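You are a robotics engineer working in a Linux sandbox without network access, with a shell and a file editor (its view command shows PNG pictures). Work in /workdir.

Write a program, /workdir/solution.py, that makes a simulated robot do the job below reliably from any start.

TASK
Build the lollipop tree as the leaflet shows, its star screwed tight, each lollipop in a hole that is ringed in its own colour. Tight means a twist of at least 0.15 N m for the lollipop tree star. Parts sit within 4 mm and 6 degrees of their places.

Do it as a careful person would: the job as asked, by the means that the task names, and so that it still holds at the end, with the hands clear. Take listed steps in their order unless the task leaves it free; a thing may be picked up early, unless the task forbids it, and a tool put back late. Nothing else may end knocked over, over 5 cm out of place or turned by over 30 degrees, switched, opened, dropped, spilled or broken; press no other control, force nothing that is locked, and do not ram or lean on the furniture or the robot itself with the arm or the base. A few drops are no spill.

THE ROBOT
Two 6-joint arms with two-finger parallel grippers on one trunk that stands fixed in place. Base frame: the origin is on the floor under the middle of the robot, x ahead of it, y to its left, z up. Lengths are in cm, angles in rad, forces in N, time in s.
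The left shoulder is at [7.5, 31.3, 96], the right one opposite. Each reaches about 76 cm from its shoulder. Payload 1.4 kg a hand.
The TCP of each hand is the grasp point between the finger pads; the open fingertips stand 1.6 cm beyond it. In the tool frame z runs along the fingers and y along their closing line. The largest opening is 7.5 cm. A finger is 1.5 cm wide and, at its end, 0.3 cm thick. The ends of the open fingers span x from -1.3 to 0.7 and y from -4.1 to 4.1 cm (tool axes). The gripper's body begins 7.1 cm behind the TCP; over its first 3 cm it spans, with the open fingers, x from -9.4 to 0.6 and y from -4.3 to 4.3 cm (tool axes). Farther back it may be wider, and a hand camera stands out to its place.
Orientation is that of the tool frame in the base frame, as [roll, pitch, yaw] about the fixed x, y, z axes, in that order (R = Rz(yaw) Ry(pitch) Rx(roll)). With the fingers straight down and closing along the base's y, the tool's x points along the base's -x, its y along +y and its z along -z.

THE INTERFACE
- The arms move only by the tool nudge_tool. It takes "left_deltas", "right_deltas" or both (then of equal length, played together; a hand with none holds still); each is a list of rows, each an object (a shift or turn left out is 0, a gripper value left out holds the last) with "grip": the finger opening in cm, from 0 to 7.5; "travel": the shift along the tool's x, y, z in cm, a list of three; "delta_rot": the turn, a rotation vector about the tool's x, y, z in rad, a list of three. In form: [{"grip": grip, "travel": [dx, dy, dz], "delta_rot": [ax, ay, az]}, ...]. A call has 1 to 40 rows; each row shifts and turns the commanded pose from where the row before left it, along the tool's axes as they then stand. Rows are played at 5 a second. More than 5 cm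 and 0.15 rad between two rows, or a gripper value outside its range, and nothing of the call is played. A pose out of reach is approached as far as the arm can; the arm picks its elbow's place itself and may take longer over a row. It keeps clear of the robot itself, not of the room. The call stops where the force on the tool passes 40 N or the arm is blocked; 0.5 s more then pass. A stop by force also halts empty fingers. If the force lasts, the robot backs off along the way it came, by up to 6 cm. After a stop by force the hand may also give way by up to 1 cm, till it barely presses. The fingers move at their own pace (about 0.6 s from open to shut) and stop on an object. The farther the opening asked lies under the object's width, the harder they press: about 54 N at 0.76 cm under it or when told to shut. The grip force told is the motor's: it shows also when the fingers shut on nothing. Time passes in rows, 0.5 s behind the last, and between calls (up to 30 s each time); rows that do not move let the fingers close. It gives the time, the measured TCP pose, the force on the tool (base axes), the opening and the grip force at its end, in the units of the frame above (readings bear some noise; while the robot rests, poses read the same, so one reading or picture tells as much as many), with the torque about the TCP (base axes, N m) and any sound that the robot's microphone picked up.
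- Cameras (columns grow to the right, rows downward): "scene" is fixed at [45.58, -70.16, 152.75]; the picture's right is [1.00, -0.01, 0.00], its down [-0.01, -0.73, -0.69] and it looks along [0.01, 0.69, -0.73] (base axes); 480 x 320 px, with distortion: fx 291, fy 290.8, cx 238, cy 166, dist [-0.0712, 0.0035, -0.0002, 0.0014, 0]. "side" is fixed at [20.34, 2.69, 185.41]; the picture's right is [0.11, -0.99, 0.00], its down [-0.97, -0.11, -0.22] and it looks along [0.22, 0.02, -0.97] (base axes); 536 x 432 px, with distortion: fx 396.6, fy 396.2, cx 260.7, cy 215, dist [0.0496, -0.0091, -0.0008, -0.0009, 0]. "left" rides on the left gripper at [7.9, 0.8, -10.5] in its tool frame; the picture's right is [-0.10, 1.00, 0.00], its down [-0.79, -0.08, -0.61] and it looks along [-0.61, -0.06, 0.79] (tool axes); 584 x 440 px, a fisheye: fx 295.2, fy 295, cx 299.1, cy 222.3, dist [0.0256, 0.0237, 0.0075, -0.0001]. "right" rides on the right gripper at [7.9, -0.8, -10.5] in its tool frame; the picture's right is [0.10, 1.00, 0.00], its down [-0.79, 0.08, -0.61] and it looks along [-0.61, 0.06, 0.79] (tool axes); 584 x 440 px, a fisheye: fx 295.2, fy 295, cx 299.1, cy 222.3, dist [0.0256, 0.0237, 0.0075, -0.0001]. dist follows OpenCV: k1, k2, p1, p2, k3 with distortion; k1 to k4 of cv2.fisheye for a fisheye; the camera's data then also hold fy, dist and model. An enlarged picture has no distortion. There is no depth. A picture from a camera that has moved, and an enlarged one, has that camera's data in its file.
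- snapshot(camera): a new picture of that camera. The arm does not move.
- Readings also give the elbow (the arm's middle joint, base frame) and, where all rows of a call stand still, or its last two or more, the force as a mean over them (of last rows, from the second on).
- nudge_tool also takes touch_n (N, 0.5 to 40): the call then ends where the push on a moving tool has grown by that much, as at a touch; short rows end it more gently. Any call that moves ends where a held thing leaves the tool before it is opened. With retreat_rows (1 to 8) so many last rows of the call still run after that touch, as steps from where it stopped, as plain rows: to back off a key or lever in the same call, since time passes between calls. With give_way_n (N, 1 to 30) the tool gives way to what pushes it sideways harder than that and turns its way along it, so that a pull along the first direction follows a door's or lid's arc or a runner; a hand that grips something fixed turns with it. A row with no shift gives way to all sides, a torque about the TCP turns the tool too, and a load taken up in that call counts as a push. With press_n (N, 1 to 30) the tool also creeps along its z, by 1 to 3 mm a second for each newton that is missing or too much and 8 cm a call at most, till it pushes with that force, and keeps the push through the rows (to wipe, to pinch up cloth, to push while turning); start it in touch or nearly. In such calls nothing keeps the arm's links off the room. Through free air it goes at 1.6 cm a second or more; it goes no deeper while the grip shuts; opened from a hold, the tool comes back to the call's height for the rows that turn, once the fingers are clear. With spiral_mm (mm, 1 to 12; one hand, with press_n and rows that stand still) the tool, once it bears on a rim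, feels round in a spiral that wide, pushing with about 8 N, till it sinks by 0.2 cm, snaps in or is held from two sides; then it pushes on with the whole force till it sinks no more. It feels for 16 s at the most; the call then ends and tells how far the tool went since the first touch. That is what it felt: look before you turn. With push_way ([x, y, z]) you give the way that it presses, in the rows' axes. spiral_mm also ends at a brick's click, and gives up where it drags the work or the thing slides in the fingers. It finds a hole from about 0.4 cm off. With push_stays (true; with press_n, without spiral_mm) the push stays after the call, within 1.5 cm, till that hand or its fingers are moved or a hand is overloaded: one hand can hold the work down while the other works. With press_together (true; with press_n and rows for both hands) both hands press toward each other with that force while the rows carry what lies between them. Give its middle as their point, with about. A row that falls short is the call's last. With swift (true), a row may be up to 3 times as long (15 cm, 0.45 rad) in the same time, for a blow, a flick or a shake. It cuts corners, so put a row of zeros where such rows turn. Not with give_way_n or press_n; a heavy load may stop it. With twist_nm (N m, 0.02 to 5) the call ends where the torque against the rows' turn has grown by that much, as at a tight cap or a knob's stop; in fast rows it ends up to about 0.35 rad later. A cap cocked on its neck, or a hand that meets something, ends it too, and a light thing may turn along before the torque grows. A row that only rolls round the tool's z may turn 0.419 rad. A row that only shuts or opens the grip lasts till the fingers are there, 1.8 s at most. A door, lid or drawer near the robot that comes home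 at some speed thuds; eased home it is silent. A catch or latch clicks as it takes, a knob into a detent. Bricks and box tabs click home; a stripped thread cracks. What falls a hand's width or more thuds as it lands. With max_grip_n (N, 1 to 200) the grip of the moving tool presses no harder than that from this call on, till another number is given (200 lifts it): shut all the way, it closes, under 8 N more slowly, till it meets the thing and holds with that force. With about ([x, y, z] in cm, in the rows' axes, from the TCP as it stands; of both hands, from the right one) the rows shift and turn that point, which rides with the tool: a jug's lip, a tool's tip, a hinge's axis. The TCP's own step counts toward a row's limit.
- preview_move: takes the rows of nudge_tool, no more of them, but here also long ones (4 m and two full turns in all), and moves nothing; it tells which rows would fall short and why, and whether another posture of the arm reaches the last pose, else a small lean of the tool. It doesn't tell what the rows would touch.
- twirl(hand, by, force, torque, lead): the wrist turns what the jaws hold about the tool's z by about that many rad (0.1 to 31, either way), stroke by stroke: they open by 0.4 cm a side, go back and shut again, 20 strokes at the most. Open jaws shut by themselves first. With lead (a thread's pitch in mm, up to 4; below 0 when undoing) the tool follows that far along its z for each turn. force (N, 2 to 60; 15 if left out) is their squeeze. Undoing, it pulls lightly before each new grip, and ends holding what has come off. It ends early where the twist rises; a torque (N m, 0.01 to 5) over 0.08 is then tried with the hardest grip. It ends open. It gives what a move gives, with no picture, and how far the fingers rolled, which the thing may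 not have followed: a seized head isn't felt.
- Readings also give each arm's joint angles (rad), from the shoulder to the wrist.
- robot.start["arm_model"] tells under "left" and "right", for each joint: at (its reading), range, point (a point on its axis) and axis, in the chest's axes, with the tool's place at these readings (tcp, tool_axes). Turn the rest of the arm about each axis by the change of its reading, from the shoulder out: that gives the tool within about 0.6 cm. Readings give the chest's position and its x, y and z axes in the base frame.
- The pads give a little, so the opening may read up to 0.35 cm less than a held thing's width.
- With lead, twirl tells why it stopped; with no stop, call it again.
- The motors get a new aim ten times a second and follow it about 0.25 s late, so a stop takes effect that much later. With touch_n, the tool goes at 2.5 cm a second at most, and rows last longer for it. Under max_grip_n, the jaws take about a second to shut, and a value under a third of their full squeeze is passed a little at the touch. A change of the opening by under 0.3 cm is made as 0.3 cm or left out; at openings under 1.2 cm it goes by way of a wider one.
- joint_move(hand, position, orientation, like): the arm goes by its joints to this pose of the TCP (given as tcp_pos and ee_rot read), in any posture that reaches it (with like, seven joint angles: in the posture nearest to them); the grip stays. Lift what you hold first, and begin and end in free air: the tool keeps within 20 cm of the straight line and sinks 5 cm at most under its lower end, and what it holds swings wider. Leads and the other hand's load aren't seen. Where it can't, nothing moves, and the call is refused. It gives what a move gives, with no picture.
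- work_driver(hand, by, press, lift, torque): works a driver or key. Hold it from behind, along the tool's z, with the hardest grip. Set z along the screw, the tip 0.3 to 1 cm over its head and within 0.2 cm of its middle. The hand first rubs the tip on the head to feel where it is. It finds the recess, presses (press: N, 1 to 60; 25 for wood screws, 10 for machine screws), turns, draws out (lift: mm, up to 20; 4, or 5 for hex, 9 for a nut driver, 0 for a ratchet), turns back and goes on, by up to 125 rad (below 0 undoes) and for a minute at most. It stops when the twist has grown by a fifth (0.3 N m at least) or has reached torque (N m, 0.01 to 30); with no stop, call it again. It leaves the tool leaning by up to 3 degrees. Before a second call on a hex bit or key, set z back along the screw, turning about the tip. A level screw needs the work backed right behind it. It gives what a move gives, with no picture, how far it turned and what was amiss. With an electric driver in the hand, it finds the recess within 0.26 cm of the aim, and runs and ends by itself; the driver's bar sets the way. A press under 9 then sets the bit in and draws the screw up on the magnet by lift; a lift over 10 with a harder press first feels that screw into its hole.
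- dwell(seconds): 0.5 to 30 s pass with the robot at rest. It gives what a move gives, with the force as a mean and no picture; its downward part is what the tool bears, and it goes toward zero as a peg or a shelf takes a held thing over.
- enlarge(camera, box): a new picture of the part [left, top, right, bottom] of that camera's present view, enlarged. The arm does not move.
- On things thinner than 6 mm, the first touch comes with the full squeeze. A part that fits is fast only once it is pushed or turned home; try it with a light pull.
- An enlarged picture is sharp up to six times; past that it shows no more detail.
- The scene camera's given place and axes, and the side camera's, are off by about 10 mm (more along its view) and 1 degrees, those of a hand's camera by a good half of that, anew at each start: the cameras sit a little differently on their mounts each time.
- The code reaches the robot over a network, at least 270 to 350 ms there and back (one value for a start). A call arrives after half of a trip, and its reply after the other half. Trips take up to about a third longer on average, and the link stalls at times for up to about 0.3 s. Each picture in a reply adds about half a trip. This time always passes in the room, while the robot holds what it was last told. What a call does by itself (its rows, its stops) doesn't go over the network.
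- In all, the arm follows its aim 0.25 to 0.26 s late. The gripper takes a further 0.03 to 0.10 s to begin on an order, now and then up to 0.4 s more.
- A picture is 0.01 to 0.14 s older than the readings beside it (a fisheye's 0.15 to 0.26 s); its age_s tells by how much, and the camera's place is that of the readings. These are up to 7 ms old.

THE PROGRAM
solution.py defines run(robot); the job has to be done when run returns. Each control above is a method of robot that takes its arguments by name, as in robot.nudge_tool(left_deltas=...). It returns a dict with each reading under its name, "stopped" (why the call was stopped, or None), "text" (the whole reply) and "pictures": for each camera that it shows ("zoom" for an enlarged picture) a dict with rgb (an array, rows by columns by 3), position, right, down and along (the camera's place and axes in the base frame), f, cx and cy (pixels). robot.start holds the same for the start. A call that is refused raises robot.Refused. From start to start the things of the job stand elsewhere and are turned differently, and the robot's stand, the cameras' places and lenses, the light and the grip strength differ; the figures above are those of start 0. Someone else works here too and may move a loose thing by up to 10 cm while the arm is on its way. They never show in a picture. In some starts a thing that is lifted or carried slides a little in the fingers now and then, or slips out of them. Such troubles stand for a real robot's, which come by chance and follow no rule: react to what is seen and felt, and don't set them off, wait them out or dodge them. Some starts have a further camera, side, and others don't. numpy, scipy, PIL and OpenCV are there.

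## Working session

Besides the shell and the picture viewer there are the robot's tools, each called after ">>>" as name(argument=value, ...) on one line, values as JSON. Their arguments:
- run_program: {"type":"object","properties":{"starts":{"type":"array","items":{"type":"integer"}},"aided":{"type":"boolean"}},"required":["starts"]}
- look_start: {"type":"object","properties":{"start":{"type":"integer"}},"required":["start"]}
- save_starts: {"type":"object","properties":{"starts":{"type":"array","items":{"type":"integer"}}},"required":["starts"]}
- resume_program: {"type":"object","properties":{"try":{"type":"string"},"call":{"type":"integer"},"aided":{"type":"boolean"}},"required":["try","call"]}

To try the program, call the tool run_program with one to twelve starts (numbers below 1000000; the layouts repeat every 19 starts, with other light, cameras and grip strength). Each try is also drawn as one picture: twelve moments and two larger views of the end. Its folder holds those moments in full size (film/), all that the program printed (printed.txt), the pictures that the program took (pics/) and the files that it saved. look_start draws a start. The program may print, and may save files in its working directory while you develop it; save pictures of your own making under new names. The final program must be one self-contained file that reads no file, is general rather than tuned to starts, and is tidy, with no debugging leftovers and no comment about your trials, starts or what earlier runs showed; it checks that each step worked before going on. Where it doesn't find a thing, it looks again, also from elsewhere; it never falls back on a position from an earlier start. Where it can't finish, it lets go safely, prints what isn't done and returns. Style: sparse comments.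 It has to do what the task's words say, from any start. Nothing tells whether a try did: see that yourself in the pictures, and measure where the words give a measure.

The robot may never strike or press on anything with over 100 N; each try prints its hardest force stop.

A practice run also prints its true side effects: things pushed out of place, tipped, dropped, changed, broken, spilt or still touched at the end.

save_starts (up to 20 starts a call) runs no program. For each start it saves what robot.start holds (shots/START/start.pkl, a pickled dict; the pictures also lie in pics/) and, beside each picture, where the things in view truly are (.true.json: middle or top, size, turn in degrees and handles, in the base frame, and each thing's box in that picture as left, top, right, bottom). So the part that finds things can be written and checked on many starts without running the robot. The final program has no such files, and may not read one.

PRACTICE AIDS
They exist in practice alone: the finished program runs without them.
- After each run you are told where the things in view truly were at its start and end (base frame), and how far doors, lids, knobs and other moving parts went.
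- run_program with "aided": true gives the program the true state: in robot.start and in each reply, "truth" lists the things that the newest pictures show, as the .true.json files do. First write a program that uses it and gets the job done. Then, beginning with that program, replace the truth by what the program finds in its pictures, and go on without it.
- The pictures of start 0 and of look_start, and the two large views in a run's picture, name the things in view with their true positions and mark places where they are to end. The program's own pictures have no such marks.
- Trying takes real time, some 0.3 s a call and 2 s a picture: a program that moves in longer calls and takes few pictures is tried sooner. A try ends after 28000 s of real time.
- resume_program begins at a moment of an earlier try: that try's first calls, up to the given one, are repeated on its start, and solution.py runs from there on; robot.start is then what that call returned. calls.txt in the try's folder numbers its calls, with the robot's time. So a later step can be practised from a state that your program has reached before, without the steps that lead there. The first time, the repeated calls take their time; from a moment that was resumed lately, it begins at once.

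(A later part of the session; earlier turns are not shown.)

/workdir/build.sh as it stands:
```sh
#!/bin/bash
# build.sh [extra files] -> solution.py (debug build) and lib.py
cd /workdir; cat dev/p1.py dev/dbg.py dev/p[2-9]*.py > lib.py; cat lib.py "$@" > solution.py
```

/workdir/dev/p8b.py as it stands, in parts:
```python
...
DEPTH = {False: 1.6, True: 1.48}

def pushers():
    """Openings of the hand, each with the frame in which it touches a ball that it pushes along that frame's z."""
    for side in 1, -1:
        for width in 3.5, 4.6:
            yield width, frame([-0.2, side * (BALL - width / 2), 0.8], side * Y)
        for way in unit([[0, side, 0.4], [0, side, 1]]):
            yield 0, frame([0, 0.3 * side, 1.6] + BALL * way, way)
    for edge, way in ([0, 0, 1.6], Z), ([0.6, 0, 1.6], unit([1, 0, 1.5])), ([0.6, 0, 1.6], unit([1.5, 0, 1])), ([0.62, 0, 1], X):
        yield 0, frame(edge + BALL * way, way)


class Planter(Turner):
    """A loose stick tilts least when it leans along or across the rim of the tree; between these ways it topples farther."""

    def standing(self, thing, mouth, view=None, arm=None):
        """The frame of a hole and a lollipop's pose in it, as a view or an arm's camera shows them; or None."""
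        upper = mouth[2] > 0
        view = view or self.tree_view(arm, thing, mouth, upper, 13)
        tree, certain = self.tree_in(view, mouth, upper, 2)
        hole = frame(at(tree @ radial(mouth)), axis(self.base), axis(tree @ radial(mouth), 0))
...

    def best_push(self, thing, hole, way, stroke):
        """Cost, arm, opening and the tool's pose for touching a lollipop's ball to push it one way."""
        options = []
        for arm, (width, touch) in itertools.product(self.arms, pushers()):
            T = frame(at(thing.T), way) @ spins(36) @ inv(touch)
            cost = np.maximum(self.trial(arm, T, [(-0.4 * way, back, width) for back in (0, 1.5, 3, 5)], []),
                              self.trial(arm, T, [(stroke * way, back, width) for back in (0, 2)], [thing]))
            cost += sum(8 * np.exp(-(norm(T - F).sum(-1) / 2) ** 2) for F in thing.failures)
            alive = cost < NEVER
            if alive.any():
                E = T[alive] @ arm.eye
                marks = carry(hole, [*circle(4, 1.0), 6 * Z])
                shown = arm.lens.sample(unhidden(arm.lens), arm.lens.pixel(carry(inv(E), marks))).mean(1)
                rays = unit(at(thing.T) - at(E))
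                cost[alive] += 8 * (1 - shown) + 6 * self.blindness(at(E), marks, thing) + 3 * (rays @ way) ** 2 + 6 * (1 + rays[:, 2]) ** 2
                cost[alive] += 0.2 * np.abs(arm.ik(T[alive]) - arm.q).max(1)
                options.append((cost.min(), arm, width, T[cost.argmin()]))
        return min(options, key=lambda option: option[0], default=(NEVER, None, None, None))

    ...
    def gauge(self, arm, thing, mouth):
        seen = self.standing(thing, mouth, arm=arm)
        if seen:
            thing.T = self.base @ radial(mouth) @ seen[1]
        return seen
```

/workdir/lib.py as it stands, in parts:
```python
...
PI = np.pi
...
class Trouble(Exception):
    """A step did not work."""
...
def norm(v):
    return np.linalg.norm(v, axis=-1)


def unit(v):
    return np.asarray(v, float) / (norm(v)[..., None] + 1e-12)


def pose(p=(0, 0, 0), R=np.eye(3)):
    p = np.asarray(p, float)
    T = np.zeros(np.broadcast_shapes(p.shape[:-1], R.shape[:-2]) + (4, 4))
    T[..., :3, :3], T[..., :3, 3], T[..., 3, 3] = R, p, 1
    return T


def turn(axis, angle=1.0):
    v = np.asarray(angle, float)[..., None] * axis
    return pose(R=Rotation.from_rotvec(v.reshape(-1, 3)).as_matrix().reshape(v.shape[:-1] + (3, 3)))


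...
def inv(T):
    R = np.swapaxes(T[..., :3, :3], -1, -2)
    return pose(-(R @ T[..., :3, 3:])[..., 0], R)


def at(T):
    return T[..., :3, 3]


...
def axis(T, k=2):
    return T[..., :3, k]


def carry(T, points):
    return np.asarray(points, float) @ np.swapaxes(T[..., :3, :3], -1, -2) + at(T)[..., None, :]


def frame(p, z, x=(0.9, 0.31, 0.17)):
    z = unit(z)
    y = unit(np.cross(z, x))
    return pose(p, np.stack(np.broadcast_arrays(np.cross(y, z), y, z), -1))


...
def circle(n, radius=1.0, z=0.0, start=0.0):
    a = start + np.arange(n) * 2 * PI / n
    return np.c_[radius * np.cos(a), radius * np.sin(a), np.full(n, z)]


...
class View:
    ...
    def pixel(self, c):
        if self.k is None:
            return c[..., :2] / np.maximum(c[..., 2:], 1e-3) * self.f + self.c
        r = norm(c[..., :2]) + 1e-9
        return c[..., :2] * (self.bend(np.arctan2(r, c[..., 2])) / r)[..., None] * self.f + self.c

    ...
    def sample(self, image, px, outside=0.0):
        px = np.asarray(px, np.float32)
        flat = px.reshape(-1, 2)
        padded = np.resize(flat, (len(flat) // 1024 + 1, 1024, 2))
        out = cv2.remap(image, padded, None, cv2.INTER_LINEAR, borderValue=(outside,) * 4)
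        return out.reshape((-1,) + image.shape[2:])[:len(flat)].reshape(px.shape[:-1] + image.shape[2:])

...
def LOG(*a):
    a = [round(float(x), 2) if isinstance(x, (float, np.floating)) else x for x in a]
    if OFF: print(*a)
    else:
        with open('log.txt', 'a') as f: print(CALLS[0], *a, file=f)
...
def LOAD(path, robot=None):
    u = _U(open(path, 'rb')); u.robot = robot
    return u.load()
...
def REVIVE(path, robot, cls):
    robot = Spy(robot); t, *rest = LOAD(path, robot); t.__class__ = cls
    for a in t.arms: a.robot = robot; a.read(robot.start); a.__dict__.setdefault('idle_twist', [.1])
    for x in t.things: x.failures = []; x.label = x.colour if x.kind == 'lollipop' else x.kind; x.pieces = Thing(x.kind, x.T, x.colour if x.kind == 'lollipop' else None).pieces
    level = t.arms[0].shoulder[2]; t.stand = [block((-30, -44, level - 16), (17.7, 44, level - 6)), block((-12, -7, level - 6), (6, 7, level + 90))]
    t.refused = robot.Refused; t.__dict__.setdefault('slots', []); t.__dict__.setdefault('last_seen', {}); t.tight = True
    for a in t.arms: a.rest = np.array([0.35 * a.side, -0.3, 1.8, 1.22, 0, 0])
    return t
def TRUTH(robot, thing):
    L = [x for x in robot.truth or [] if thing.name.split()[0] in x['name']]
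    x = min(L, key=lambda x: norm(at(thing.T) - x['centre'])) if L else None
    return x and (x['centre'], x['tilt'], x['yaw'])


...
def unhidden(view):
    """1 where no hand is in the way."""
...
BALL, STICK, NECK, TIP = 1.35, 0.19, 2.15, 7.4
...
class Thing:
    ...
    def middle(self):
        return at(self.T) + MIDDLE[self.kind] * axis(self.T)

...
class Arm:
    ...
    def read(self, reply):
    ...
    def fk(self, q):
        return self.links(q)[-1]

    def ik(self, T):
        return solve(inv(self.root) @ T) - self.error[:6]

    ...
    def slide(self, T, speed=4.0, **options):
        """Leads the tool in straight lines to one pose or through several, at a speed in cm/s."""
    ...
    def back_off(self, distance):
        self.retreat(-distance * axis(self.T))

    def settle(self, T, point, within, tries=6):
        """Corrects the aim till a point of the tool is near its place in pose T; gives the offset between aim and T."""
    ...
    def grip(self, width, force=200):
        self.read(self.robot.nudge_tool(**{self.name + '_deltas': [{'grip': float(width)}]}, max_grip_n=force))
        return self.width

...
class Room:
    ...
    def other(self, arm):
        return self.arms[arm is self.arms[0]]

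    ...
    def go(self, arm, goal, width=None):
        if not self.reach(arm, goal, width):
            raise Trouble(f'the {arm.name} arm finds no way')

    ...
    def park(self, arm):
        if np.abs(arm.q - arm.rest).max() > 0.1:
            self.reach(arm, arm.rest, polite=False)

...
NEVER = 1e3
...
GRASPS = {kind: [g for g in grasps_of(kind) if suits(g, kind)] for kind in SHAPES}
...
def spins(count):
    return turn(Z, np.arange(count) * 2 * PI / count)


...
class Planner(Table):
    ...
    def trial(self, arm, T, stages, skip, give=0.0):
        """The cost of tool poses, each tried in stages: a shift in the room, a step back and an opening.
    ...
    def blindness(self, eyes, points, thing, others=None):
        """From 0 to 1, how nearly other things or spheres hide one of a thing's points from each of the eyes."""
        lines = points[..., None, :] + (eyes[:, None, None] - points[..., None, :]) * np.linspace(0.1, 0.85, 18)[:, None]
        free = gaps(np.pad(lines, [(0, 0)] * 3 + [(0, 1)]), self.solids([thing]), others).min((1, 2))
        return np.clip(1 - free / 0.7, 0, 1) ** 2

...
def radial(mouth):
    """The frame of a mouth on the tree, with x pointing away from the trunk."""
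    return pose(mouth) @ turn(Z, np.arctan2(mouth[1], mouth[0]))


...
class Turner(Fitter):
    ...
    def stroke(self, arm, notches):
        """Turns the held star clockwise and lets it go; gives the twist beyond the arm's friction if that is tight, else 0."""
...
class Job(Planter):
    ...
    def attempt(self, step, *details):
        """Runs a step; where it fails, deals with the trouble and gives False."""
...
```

```bash
cd /workdir && export OMP_NUM_THREADS=1 OPENBLAS_NUM_THREADS=1 && cp dev/p8b.py dev_ctx7/p8b_push.py && cat >> dev/p8b.py <<'EOF'

    def best_nip(self, thing, mouth):
        """Cost, arm, the tool's pose in the hole's frame and the way to lead the ball, for setting a lollipop up from a corner."""
        hole, lean = self.base @ radial(mouth), self.lean(thing, mouth)
        grasps = [g for g in GRASPS['lollipop'] if g.finish < NEVER]
        best = (NEVER, None, None, None)
        for arm, way in itertools.product(self.arms, circle(4, start=PI / 4)):
            if lean @ way < -0.2:
                G = frame((TIP - DEPTH[mouth[2] > 0]) * Z - 0.8 * way, Z, way) @ spins(2)[:, None] @ np.array([g.G for g in grasps])
                T = (hole @ G).reshape(-1, 4, 4)
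                stages = [(shift * hole[:3, :3] @ way, back, 4.2) for shift in (0, 1.1) for back in (0, 2, 4)]
                cost = self.trial(arm, T, stages, [thing]) + np.tile([g.finish + g.bother for g in grasps], 2) + 3 * (lean @ way + 1)
                cost += 4 * self.blindness(at(T @ arm.eye), carry(hole, [*circle(4), 6 * Z]), thing) + 0.2 * np.abs(arm.ik(T) - arm.q).max(1)
                cost = np.nan_to_num(cost, nan=NEVER) + sum(4 * np.exp(-(norm(T - F).sum(-1) / 2) ** 2) for F in thing.failures)
                if cost.min() < best[0]:
                    best = (cost.min(), arm, inv(hole) @ T[cost.argmin()], way)
        return best

    def nip(self, thing, mouth, force=2, lift=0.08, goal=0.28):
        cost, arm, G, way = self.best_nip(thing, mouth)
        LOG('nip', thing.name, mouth, 'from', self.lean(thing, mouth), way, cost, arm and (arm.name, axis(G), axis(G, 1)), force, lift, goal, self.arms[0].robot.clock)  #D
        if cost > 15:
            raise Trouble(f'the {thing.name} cannot be set upright')
        self.park(self.other(arm))
        hole = self.base @ radial(mouth)
        thing.failures.append(hole @ G)
        self.go(arm, arm.ik(hole @ G @ pose(-4 * Z)), 4.6)
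        seen = self.gauge(arm, thing, mouth)
        if not seen or self.lean(thing, mouth) @ way > -0.1:
            return
        hole, point = seen[0], np.array([-0.2, 0, 0.7])
        arm.slide(arm.bias @ hole @ G, 4)
        arm.settle(hole @ G, point, 0.1, 2)
        arm.grip(0, force)
        LOG('   nipped', arm.width, arm.robot.last[arm.name + '_finger_force'])  #D
        for aim in 0.05, goal:
            if not self.gauge(arm, thing, mouth):
                break
            ball = carry(inv(arm.T), [at(hole @ inv(self.base @ radial(mouth)) @ thing.T)])[0]
            LOG('   led', self.lean(thing, mouth), 'in hand', ball, TRUTH(arm.robot, thing))  #D
            for k in range(4 if aim == goal else 1):
                left = aim * way - carry(inv(hole) @ arm.T, [ball])[0] * [1, 1, 0]
                LOG('      left', left, left @ way)  #D
                if left @ way < 0.05:
                    break
                step = left + lift * Z if aim < goal else 0.7 * (left @ way) * way
                arm.slide(pose(hole[:3, :3] @ step) @ arm.fk(arm.aim), 1.0 if aim < goal else 0.4)
        self.gauge(arm, thing, mouth); LOG('   final', self.lean(thing, mouth), TRUTH(arm.robot, thing))  #D
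        arm.grip(4.2)
        self.gauge(arm, thing, mouth); LOG('   open', self.lean(thing, mouth), TRUTH(arm.robot, thing))  #D
        arm.back_off(4)
        self.gauge(arm, thing, mouth)
        LOG('   NIPPED', self.lean(thing, mouth), TRUTH(arm.robot, thing), arm.robot.clock)  #D
EOF
cat > dev/e2.py <<'EOF'


def run(robot):
    t=REVIVE('/workdir/runs/049_start9/at1313.pkl',robot,Job)
    pinks=t.slots[-4:]
    for n,s in enumerate(pinks*3):
        s.thing.failures=[]
        t.attempt(t.nip,s.thing,s.mouth,[2,1,4][n//4])
        LOG('TRUTH',[(x['centre'][:2],x['tilt']) for x in t.arms[0].robot.truth if 'pink' in x['name'] or 'tier' in x['name']])
EOF
./build.sh dev/e2.py; cat > t22.py <<'EOF'
exec(open('tl.py').read())
import time
t,=LOAD('runs/049_start9/at1313.pkl');t.__class__=Job
for a in t.arms: a.rest = np.array([0.35 * a.side, -0.3, 1.8, 1.22, 0, 0]);a.q=a.rest
for s in t.slots[4:]:
    t0=time.time();c,a,G,w=t.best_nip(s.thing,s.mouth);print(s.mouth,t.lean(s.thing,s.mouth),round(c,1),a and (a.name,axis(G),w),round(time.time()-t0,1))
EOF
python t22.py
```

```text
[8.8 0.  0. ] [-0.15 -0.65  0.  ] 9.2 ('right', array([-0.04,  0.75, -0.66]), array([0.71, 0.71, 0.  ])) 0.3
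[7.12 5.17 0.  ] [ 0.66 -0.06  0.  ] 6.1 ('left', array([-0.12, -0.12, -0.98]), array([-0.71, -0.71,  0.  ])) 0.3
[ 7.12 -5.17  0.  ] [0.6  0.17 0.  ] 6.8 ('right', array([-0.12,  0.12, -0.98]), array([-0.71,  0.71,  0.  ])) 0.3
[2.72 8.37 0.  ] [0.66 0.1  0.  ] 4.3 ('left', array([-0.66, -0.05, -0.75]), array([-0.71, -0.71,  0.  ])) 0.3
[ 2.72 -8.37  0.  ] [ 0.68 -0.11  0.  ] 4.3 ('right', array([-0.66,  0.05, -0.75]), array([-0.71,  0.71,  0.  ])) 0.3
[-2.72  8.37  0.  ] [0.6  0.15 0.  ] 3.8 ('left', array([-0.67,  0.19, -0.72]), array([-0.71, -0.71,  0.  ])) 0.3
[-2.72 -8.37  0.  ] [0.72 0.05 0.  ] 3.9 ('right', array([-0.67,  0.19, -0.72]), array([-0.71, -0.71,  0.  ])) 0.3
[-7.12  5.17  0.  ] [ 0.62 -0.04  0.  ] 3.9 ('right', array([-0.35, -0.35, -0.87]), array([-0.71,  0.71,  0.  ])) 0.3
[-7.12 -5.17  0.  ] [0.67 0.13 0.  ] 3.8 ('right', array([-0.67,  0.19, -0.72]), array([-0.71, -0.71,  0.  ])) 0.3
[-8.8  0.   0. ] [0.63 0.25 0.  ] 3.7 ('left', array([-0.18,  0.18, -0.97]), array([-0.71, -0.71,  0.  ])) 0.4
[3.25 3.25 9.6 ] [-0.56  0.    0.  ] 6.9 ('left', array([-0.45, -0.45, -0.77]), array([0.71, 0.71, 0.  ])) 0.3
[ 3.25 -3.25  9.6 ] [-0.78  0.3   0.  ] 3.1 ('right', array([-0.2 ,  0.51, -0.84]), array([ 0.71, -0.71,  0.  ])) 0.3
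[-3.25  3.25  9.6 ] [-0.61 -0.02  0.  ] 3.8 ('right', array([-0.23, -0.47, -0.85]), array([ 0.71, -0.71,  0.  ])) 0.3
[-3.25 -3.25  9.6 ] [-0.57 -0.07  0.  ] 3.5 ('left', array([-0.23,  0.47, -0.85]), array([0.71, 0.71, 0.  ])) 0.4
```

>>> resume_program(try="049_start9", call=1313, aided=true)

```text
start 9: the program ran to its end; ended at 2420 s after 193 calls; force stops 0; side effects: none; picture: runs/051_start9/film.png
truly, at the start (base frame, cm): lollipop tree trunk middle [23.0, 20.5, 82.0], turned 106.0 degrees; lollipop tree upper tier middle [34.0, 33.2, 76.4], turned 164.0 degrees; lollipop tree bead middle [33.0, -16.0, 76.2], turned -90.0 degrees; red ball lollipop middle [45.0, 46.7, 75.3], turned 171.0 degrees; orange ball lollipop middle [51.6, -22.4, 79.3], turned -90.0 degrees; green ball lollipop middle [43.7, -37.5, 76.2], turned 87.0 degrees; blue ball lollipop middle [38.7, 21.4, 76.2], turned 9.0 degrees; purple ball lollipop middle [49.4, -39.3, 75.3], turned 1.0 degrees; red ball lollipop middle [54.7, 21.1, 76.2], turned 17.0 degrees; orange ball lollipop middle [44.4, 26.4, 79.3], turned -90.0 degrees; green ball lollipop middle [54.7, -37.2, 75.3], turned 82.0 degrees; blue ball lollipop middle [51.6, 26.4, 79.3], turned -90.0 degrees; purple ball lollipop middle [44.6, 32.6, 79.3], turned -90.0 degrees; pink ball lollipop middle [44.6, -16.5, 79.3], turned -90.0 degrees; pink ball lollipop middle [54.4, 60.8, 74.9], turned 175.0 degrees; pink ball lollipop middle [51.4, -16.4, 79.3], turned -90.0 degrees
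truly, at the end (base frame, cm): lollipop tree trunk middle [43.5, 2.0, 83.6], turned 87.0 degrees; lollipop tree upper tier middle [43.5, 2.0, 86.5], turned 85.0 degrees; lollipop tree bead middle [43.6, 2.0, 89.4], turned -80.0 degrees; red ball lollipop middle [52.0, 1.6, 80.0], turned 18.0 degrees; orange ball lollipop middle [51.1, -3.2, 80.0], turned -52.0 degrees; green ball lollipop middle [40.6, 10.6, 80.0], turned -116.0 degrees; blue ball lollipop middle [40.6, -6.7, 80.0], turned 92.0 degrees; purple ball lollipop middle [36.1, -3.4, 80.0], turned 115.0 degrees; red ball lollipop middle [34.4, 1.7, 80.0], turned 81.0 degrees; orange ball lollipop middle [36.2, 7.4, 80.0], turned -127.0 degrees; green ball lollipop middle [46.2, -6.8, 80.0], turned -145.0 degrees; blue ball lollipop middle [46.3, 10.7, 80.0], turned -98.0 degrees; purple ball lollipop middle [51.0, 7.3, 80.0], turned -124.0 degrees; pink ball lollipop middle [47.2, 5.3, 89.7], turned -114.0 degrees; pink ball lollipop middle [40.0, -1.2, 89.7], turned 28.0 degrees; pink ball lollipop middle [46.3, -1.2, 89.7], turned -73.0 degrees
```

```bash
cd /workdir; grep -vE " (tree|ball|spot) " runs/051_start9/log.txt | sed 's/array//g; s/  */ /g; s/\[ /[/g; s/pink lollipop//; s/np.float64//g; s/, 89.7//g; s/ 0\. \]/]/g' | grep -v TRUTH | cut -c1-130 | sed -E 's/, -?[0-9]+\.0\)/)/' | head -130
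```

```text
0 nip  [3.25 3.25 9.6 ] from [-0.56 0.] [0.71 0.71] 6.3 ('left', ([-0.45, -0.45, -0.77]), ([0.71, -0.71, -0. ])) 2 0.08 0.28 0
5 nip  [3.25 -3.25 9.6 ] from [-0.78 0.3] [0.71 -0.71] 3.11 ('right', ([-0.35, 0.35, -0.87]), ([-0.71, -0.71,])) 2 0.08 0.28 2123.
14 nipped 2.62 5.1
15 led [-0.65 0.5] in hand [0.01 0.08 0.98] ([46.5, -1.0], 8)
15 left [0.68 -0.53] 0.86
17 led [-0.29 0.26] in hand [-0.09 0.07 1.06] ([46.5, -1.4], 4)
17 left [0.49 -0.45] 0.67
18 left [0.03 -0.06] 0.07
19 left [0.03 -0.06] 0.07
20 left [0.03 -0.06] 0.07
22 final [0.21 -0.21] ([46.5, -1.8], 1)
24 open [-0.6 0.61] ([46.5, -1.0], 9)
26 NIPPED [-0.51 0.49] ([46.5, -1.0], 9) 2156.2
26 nip  [-3.25 3.25 9.6 ] from [-0.61 -0.02] [0.71 -0.71] 3.69 ('right', ([-0.23, -0.47, -0.85]), ([0.61, 0.61, -0.5 ])) 2 0.08 0.
29 nip  [-3.25 -3.25 9.6 ] from [-0.57 -0.07] [0.71 0.71] 3.24 ('left', ([-0.06, 0.3 , -0.95]), ([-0.68, 0.68, 0.26])) 2 0.08 0.28
38 nipped 2.75 2.9
39 led [-0.63 -0.72] in hand [-0.05 0.01 0.63] ([40.0, -0.5], 7)
39 left [0.67 0.76] 1.01
41 led [-0.06 -0.06] in hand [-0.18 -0.01 0.81] ([40.0, -0.9, 89.9], 2)
41 left [0.26 0.26] 0.36
42 left [0.12 0.03] 0.11
43 left [0.12 0.03] 0.11
44 left [-0.04 -0.03] -0.04
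45 final [0.23 0.28] ([40.0, -1.1, 89.9], 2)
47 open [0.5 0.44] ([39.9, -1.4], 7)
49 NIPPED [0.55 0.46] ([39.9, -1.4], 7) 2191.5
49 nip  [3.25 3.25 9.6 ] from [-0.52 0.79] [0.71 -0.71] 7.79 ('left', ([-0.19, -0.67, -0.72]), ([0.54, 0.54, -0.64])) 1 0.08 0.28 
56 nipped 2.55 5.3
57 led [-0.74 0.9] in hand [0.09 0.09 0.61] ([46.6, 4.9], 8)
57 left [0.77 -0.94] 1.21
59 led [-0.28 0.33] in hand [0.16 0.22 0.55] ([47.1, 4.8], 3)
59 left [0.48 -0.53] 0.71
60 left [0.18 -0.08] 0.18
61 left [0.05 -0.01] 0.04
62 final [0.17 -0.14] ([47.5, 4.7], 3)
64 open [0.56 -0.32] ([47.6, 4.8], 8)
66 NIPPED [0.64 -0.39] ([47.6, 4.8], 8) 2219.2
66 nip  [3.25 -3.25 9.6 ] from [-0.51 0.49] [0.71 -0.71] 3.27 ('right', ([-0.35, 0.35, -0.87]), ([-0.71, -0.71,])) 1 0.08 0.28 221
75 nipped 2.62 5.0
76 led [-0.59 0.56] in hand [0.01 -0.04 0.94] ([46.5, -1.0], 8)
76 left [0.63 -0.6] 0.87
78 led [-0.28 0.21] in hand [-0.03 0.01 1.03] ([46.5, -1.4], 4)
78 left [0.48 -0.4] 0.63
79 left [0.12 -0.17] 0.21
80 left [-0.05 -0.02] -0.02
81 final [0.07 -0.12] ([46.4, -1.7], 0)
83 open [0.13 -0.78] ([46.2, -1.9], 6)
85 NIPPED [0.1 -0.77] ([46.2, -1.9], 6) 2249.5
85 nip  [-3.25 3.25 9.6 ] from [-0.71 -0.6] [0.71 0.71] 2.78 ('left', ([-0.57, 0.32, -0.75]), ([0.54, -0.54, -0.64])) 1 0.08 0.28 
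92 nipped 2.55 4.9
93 led [-0.55 -0.3] in hand [-0.04 0.07 0.81] ([39.8, -1.3], 6)
93 left [0.58 0.34] 0.65
95 led [-0.08 -0.09] in hand [-0.14 0.13 0.78] ([39.9, -1.4], 7)
95 left [0.28 0.29] 0.4
96 left [0.13 0.2] 0.23
97 left [-0.02 0.11] 0.07
98 left [-0.05 0.09] 0.03
99 final [0.28 0.08] ([39.9, -1.4], 7)
101 open [-0.52 -0.] ([39.9, -1.4], 7)
103 NIPPED [-0.48 -0.01] ([39.9, -1.4], 7) 2278.8
103 nip  [-3.25 -3.25 9.6 ] from [0.55 0.46] [-0.71 -0.71] 2.27 ('left', ([-0.06, 0.3 , -0.95]), ([-0.68, 0.68, 0.26])) 1 0.08 0.2
110 nipped 2.77 1.8
111 led [0.51 0.47] in hand [-0.16 0.06 0.71] ([40.0, -1.4], 7)
111 left [-0.54 -0.5] 0.74
113 led [0.14 0.21] in hand [-0.28 0.01 0.73] ([40.0, -1.1], 3)
113 left [-0.34 -0.41] 0.53
114 left [-0.07 -0.23] 0.21
115 left [0.1 -0.08] -0.01
116 final [-0.3 -0.13] ([40.1, -0.8], 2)
118 open [-0.3 -0.13] ([40.1, -0.8], 2)
120 NIPPED [-0.28 -0.13] ([40.1, -0.8], 2) 2304.7
120 nip  [3.25 3.25 9.6 ] from [0.64 -0.39] [-0.71 0.71] 7.03 ('left', ([-0.32, -0.57, -0.75]), ([0.54, 0.54, -0.64])) 4 0.08 0.28
127 nipped 2.55 5.7
128 led [0.66 -0.2] in hand [-0.08 0.2 0.51] ([47.6, 4.9], 8)
128 left [-0.7 0.23] 0.66
130 led [0.6 -0.23] in hand [-0.25 0.29 0.56] ([47.5, 4.9], 7)
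130 left [-0.8 0.43] 0.87
131 left [-0.4 0.01] 0.29
132 left [-0.25 -0.21] 0.03
133 final [0.1 0.1] ([47.1, 4.9], 1)
135 open [0.66 0.18] ([47.3, 5.1], 5)
137 NIPPED [0.66 0.23] ([47.3, 5.2], 6) 2332.4
137 nip  [3.25 -3.25 9.6 ] from [0.1 -0.77] [-0.71 0.71] 2.99 ('right', ([-0.35, 0.35, -0.87]), ([-0.71, -0.71,])) 4 0.08 0.28 233
146 nipped 2.64 6.2
147 led [-0.12 -0.07] in hand [-0.79 -0. 0.81] ([46.4, -1.6, 89.8], 1)
147 left [0.09 0.11] 0.01
148 led [-0.12 -0.07] in hand [-0.8 -0. 0.81] ([46.4, -1.6, 89.8], 1)
148 left [-0.07 0.26] 0.24
149 left [-0.1 0.18] 0.2
150 left [-0.11 0.11] 0.15
151 left [-0.03 0.05] 0.06
153 final [-0.13 0.04] ([46.5, -1.5, 89.8], 1)
155 open [-0.61 -0.04] ([46.3, -1.2], 6)
157 NIPPED [-0.59 -0.02] ([46.3, -1.2], 6) 2361.9
157 nip  [-3.25 3.25 9.6 ] from [-0.48 -0.01] [0.71 -0.71] 3.95 ('right', ([-0.23, -0.47, -0.85]), ([0.61, 0.61, -0.5 ])) 4 0.08 0
164 nipped 2.58 5.3
165 led [-0.74 0.49] in hand [0.04 0.03 0.92] ([40.0, -0.5], 7)
165 left [0.77 -0.53] 0.92
167 led [-0.45 0.05] in hand [0.09 0. 0.94] ([40.0, -0.5], 7)
167 left [0.64 -0.24] 0.63
168 left [0.37 0.04] 0.23
169 left [0.27 0.22] 0.04
170 final [-0.1 -0.44] ([40.0, -0.5], 7)
172 open [-0.09 -0.57] ([40.0, -0.5], 7)
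174 NIPPED [-0.06 -0.54] ([40.0, -0.5], 7) 2387.5
174 nip  [-3.25 -3.25 9.6 ] from [-0.28 -0.13] [0.71 0.71] 3.73 ('left', ([-0.06, 0.3 , -0.95]), ([-0.68, 0.68, 0.26])) 4 0.08 0.2
183 nipped 2.72 5.4
184 led [-0.69 -0.69] in hand [-0.02 0.02 0.7 ] ([40.1, -0.5], 7)
184 left [0.72 0.73] 1.02
186 led [-0.19 -0.18] in hand [-0.07 0.03 0.76] ([40.0, -0.9], 2)
186 left [0.38 0.38] 0.54
187 left [0.17 0.14] 0.22
188 left [0.04 0.01] 0.03
189 final [0.15 0.17] ([40.0, -1.2], 2)
191 open [0.19 0.16] ([40.0, -1.2], 2)
193 NIPPED [0.23 0.16] ([40.0, -1.2], 2) 2419.6
```

```bash
cd /workdir && export OMP_NUM_THREADS=1 OPENBLAS_NUM_THREADS=1 && cp dev/p8b.py dev_ctx7/p8b_nip.py && python - <<'EOF'
s=open('dev/p8b.py').read()
s=s[:s.index('    def best_push(self')]
a=s.index('def pushers():');b=s.index('class Planter(Turner):')
s=s[:a]+'''def pushers():
    """Ways to push a ball along z: their bother, the hand's opening, and the tool's poses around the ball's middle."""
    def around(point, way, rolls):
        return turn(Z, rolls) @ inv(frame(point, way, np.cross(Y, way) + 1e-3 * X))

    for edge, way in ([0, 0, 1.6], Z), ([0.6, 0, 1.6], unit([1, 0, 1.5])), ([0.6, 0, 1.6], unit([1.5, 0, 1])), ([0.62, 0, 0.9], X):
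        yield 0, 1.7, around(edge + 1.05 * way, way, np.add.outer([0, PI], [-0.35, -0.17, 0, 0.17, 0.35]).ravel())
        yield 4, 0, around(edge + BALL * way, way, np.arange(36) * PI / 18)
    for side, width, slope in itertools.product((1, -1), (3.5, 4.6), (0, 0.3, 0.55)):
        yield 3 + 4 * slope, width, turn(Y, -slope) @ around([-0.2, side * (BALL - width / 2), 0.9], side * Y, np.arange(36) * PI / 18)


'''+s[b:]+'''    def best_push(self, thing, hole, stroke):
        """Cost, arm, opening and the tool's pose for touching a lollipop's ball to push it by a stroke in its hole's frame."""
        options, way = [], hole[:3, :3] @ unit(stroke)
        for arm, (bother, width, poses) in itertools.product(self.arms, pushers()):
            if width != 1.7 and np.abs(stroke[:2]).min() > 0.3:
                continue
            T = frame(at(thing.T), way, Z) @ poses
            cost = np.maximum(self.trial(arm, T, [(-0.4 * way, back, width) for back in (0, 1.5, 3, 5)], []),
                              self.trial(arm, T, [(norm(stroke) * way, back, width + (width == 1.7)) for back in (0, 2)], [thing]))
            cost += bother + sum(8 * np.exp(-(norm(T - F).sum(-1) / 2) ** 2) for F in thing.failures) + 6 * (width == 1.7) * axis(T, 1)[:, 2] ** 2
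            alive = cost < NEVER
            if alive.any():
                E = T[alive] @ arm.eye
                marks = carry(hole, [*circle(4, 1.0), 6 * Z])
                shown = arm.lens.sample(unhidden(arm.lens), arm.lens.pixel(carry(inv(E), marks))).mean(1)
                rays = unit(at(thing.T) - at(E))
                cost[alive] += 8 * (1 - shown) + 6 * self.blindness(at(E), marks, thing) + 3 * (rays @ way) ** 2 + 6 * (1 + rays[:, 2]) ** 2
                cost[alive] += 0.2 * np.abs(arm.ik(T[alive]) - arm.q).max(1)
                options.append((cost.min(), arm, width, T[cost.argmin()]))
        return min(options, key=lambda option: option[0], default=(NEVER, None, None, None))

    def push(self, thing, mouth, low=0.16):
        """Pushes a standing lollipop's ball from the side on which it leans to just past the middle."""
        hole, lean = self.base @ radial(mouth), self.lean(thing, mouth)
        full = np.abs(lean) > 0.42
        options = []
        for axes in {tuple(full), tuple(full * X), tuple(full * Y)} - {(0, 0, 0)}:
            goal = np.where(axes, -low, np.where(full, 0.65, low)) * np.sign(lean)
            cost, *rest = self.best_push(thing, hole, (goal - lean) * axes)
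            options.append((cost - 4 * sum(axes), *rest, goal, unit(-np.sign(lean) * axes)))
        cost, arm, width, T, goal, way = min(options, key=lambda option: option[0])
        ahead = hole[:3, :3] @ way
        LOG('push', mouth, 'from', lean, 'to', goal, cost, arm and (arm.name, width, axis(T), ahead @ T[:3, :3]), self.arms[0].robot.clock)  #D
        if cost > 15:
            raise Trouble(f'the {thing.name} cannot be pushed')
        self.park(self.other(arm))
        thing.failures.append(T)
        self.go(arm, arm.ik(pose(-0.4 * ahead) @ T @ pose(-4 * Z)), width)
        touch, seen = carry(inv(T), [at(thing.T)])[0], self.gauge(arm, thing, mouth)
        if not seen or norm(self.lean(thing, mouth) - lean) > 0.35:
            return
        hole, lean = seen[0], self.lean(thing, mouth)
        T = pose(carry(hole, [goal + at(seen[1]) * Z])[0] - carry(T, [touch])[0]) @ T
        start = pose(((lean - goal) @ way - 0.4) * ahead) @ T
        arm.slide(arm.bias @ start, 4)
        arm.slide(arm.settle(start, touch, 0.12, 2) @ pose(-0.45 * ahead) @ T, 0.8)
        for k in range(6):
            left = goal - self.lean(thing, mouth) if self.gauge(arm, thing, mouth) else 0 * Z
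            LOG('   pushed', self.lean(thing, mouth), 'hand', carry(inv(hole) @ arm.T, [touch])[0], TRUTH(arm.robot, thing))  #D
            if left @ way < 0.06:
                break
            aside = np.clip(left - (left @ way) * way, -0.2, 0.2) * (width == 1.7 and left @ way > 0.25)
            arm.slide(pose(hole[:3, :3] @ (0.7 * aside + min(0.65 * left @ way, 0.25) * way)) @ arm.fk(arm.aim), 0.3)
        if width == 1.7:
            arm.grip(2.7)
            self.gauge(arm, thing, mouth); LOG('   opened', self.lean(thing, mouth), TRUTH(arm.robot, thing))  #D
        arm.slide(pose(-0.5 * ahead) @ arm.fk(arm.aim))
        arm.back_off(4)
        self.gauge(arm, thing, mouth)
        thing.failures.pop()
        LOG('   PUSHED', self.lean(thing, mouth), TRUTH(arm.robot, thing), arm.robot.clock)  #D

    def lean(self, thing, mouth):
        return at(inv(self.base @ radial(mouth)) @ thing.T) * [1, 1, 0]

    def gauge(self, arm, thing, mouth):
        seen = self.standing(thing, mouth, arm=arm)
        if seen:
            thing.T = self.base @ radial(mouth) @ seen[1]
        return seen
'''
open('dev/p8b.py','w').write(s)
EOF
cat > dev/e2.py <<'EOF'


def run(robot):
    t=REVIVE('/workdir/runs/049_start9/at1313.pkl',robot,Job)
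    pinks=t.slots[-4:]
    for rnd in range(2):
        for s in pinks: t.attempt(t.set_again,s.thing,s.mouth)
        for s in pinks:
            s.thing.failures=[]
            for n in range(4):
                if np.abs(t.lean(s.thing,s.mouth)).max()<=.42 or not t.attempt(t.push,s.thing,s.mouth): break
            LOG('RESULT',s.mouth,t.lean(s.thing,s.mouth),n)
        LOG('TRUTH',[(x['centre'][:2],x['tilt']) for x in t.arms[0].robot.truth if 'pink' in x['name'] or 'tier' in x['name']])
EOF
./build.sh dev/e2.py; cat > t22.py <<'EOF'
exec(open('tl.py').read())
import time
t,=LOAD('runs/049_start9/at1313.pkl');t.__class__=Job
for a in t.arms: a.rest = np.array([0.35 * a.side, -0.3, 1.8, 1.22, 0, 0]);a.q=a.rest
for s in t.slots[-4:]:
    hole=t.base@radial(s.mouth);T0=s.thing.T;t0=time.time()
    for w in [(1,0),(1,1),(0,1),(-1,1),(-1,0),(-1,-1),(0,-1),(1,-1)]:
        w=np.array([*w,0.]);s.thing.T=hole@frame(5.9*Z-.68*w,6.8*Z-.68*w)
        c,a,width,T=t.best_push(s.thing,hole,.85*w);print(w[:2],round(c,1),a and (a.name[0],width,axis(T).round(2),(hole[:3,:3]@unit(w)@T[:3,:3]).round(2)))
    s.thing.T=T0;print(time.time()-t0)
EOF
python t22.py | sed 's/array//g'
```

```text
[1. 0.] 14.7 ('l', 3.5, ([ 0.02, -0.67, -0.74]), ([-0.26,  0.85, -0.45]))
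[1. 1.] 1000.0 None
[0. 1.] 6.5 ('l', 3.5, ([ 0.08, -0.33, -0.94]), ([ 0.05,  0.96, -0.29]))
[-1.  1.] 1000.0 None
[-1.  0.] 3.2 ('l', 1.7, ([ 0.24, -0.25, -0.94]), ([ 1., -0., -0.]))
[-1. -1.] 1.9 ('l', 1.7, ([-0.01, -0.55, -0.83]), ([0.83, 0.  , 0.55]))
[ 0. -1.] 5.0 ('r', 1.7, ([ 0.25,  0.24, -0.94]), ([1., 0., 0.]))
[ 1. -1.] 1000.0 None
7.021906852722168
[1. 0.] 6.5 ('r', 4.6, ([ 0.36,  0.35, -0.87]), ([ 0., -1., -0.]))
[1. 1.] 1000.0 None
[0. 1.] 2.8 ('l', 1.7, ([ 0.6 ,  0.18, -0.78]), ([0.83, 0.  , 0.55]))
[-1.  1.] 2.1 ('r', 1.7, ([ 0.01,  0.56, -0.83]), ([ 0.83, -0.  ,  0.55]))
[-1.  0.] 3.2 ('r', 1.7, ([ 0.25,  0.24, -0.94]), ([1., 0., 0.]))
[-1. -1.] 1000.0 None
[ 0. -1.] 6.4 ('r', 3.5, ([ 0.21,  0.21, -0.95]), ([-0.  ,  0.96, -0.3 ]))
[ 1. -1.] 1000.0 None
7.342222452163696
[1. 0.] 6.4 ('l', 3.5, ([-0.06, -0.44, -0.9 ]), ([ 0.1 ,  0.96, -0.28]))
[1. 1.] 4.5 ('l', 1.7, ([-0.01, -0.34, -0.94]), ([ 1.,  0., -0.]))
[0. 1.] 2.6 ('l', 1.7, ([ 0.12, -0.12, -0.99]), ([ 1.,  0., -0.]))
[-1.  1.] 1.9 ('l', 1.7, ([-0.01, -0.55, -0.83]), ([ 0.83, -0.  ,  0.55]))
[-1.  0.] 3.1 ('r', 1.7, ([ 0.59, -0.2 , -0.78]), ([0.83, 0.  , 0.55]))
[-1. -1.] 1000.0 None
[ 0. -1.] 1.9 ('l', 1.7, ([ 0.5 ,  0.28, -0.82]), ([0.83, 0.  , 0.55]))
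[ 1. -1.] 1000.0 None
8.747873783111572
[1. 0.] 6.3 ('r', 3.5, ([-0.04,  0.44, -0.9 ]), ([ 0.1 , -0.96, -0.28]))
[1. 1.] 1000.0 None
[0. 1.] 2.3 ('r', 1.7, ([ 0.48, -0.3 , -0.82]), ([0.83, 0.  , 0.55]))
[-1.  1.] 1000.0 None
[-1.  0.] 2.5 ('l', 1.7, ([ 0.6 ,  0.18, -0.78]), ([0.83, 0.  , 0.55]))
[-1. -1.] 2.5 ('r', 1.7, ([ 0.01,  0.56, -0.83]), ([0.83, 0.  , 0.55]))
[ 0. -1.] 2.5 ('r', 1.7, ([-0.18,  0.6 , -0.78]), ([0.83, 0.  , 0.55]))
[ 1. -1.] 4.6 ('r', 1.7, ([ 0.01,  0.34, -0.94]), ([1., 0., 0.]))
8.600972890853882
```

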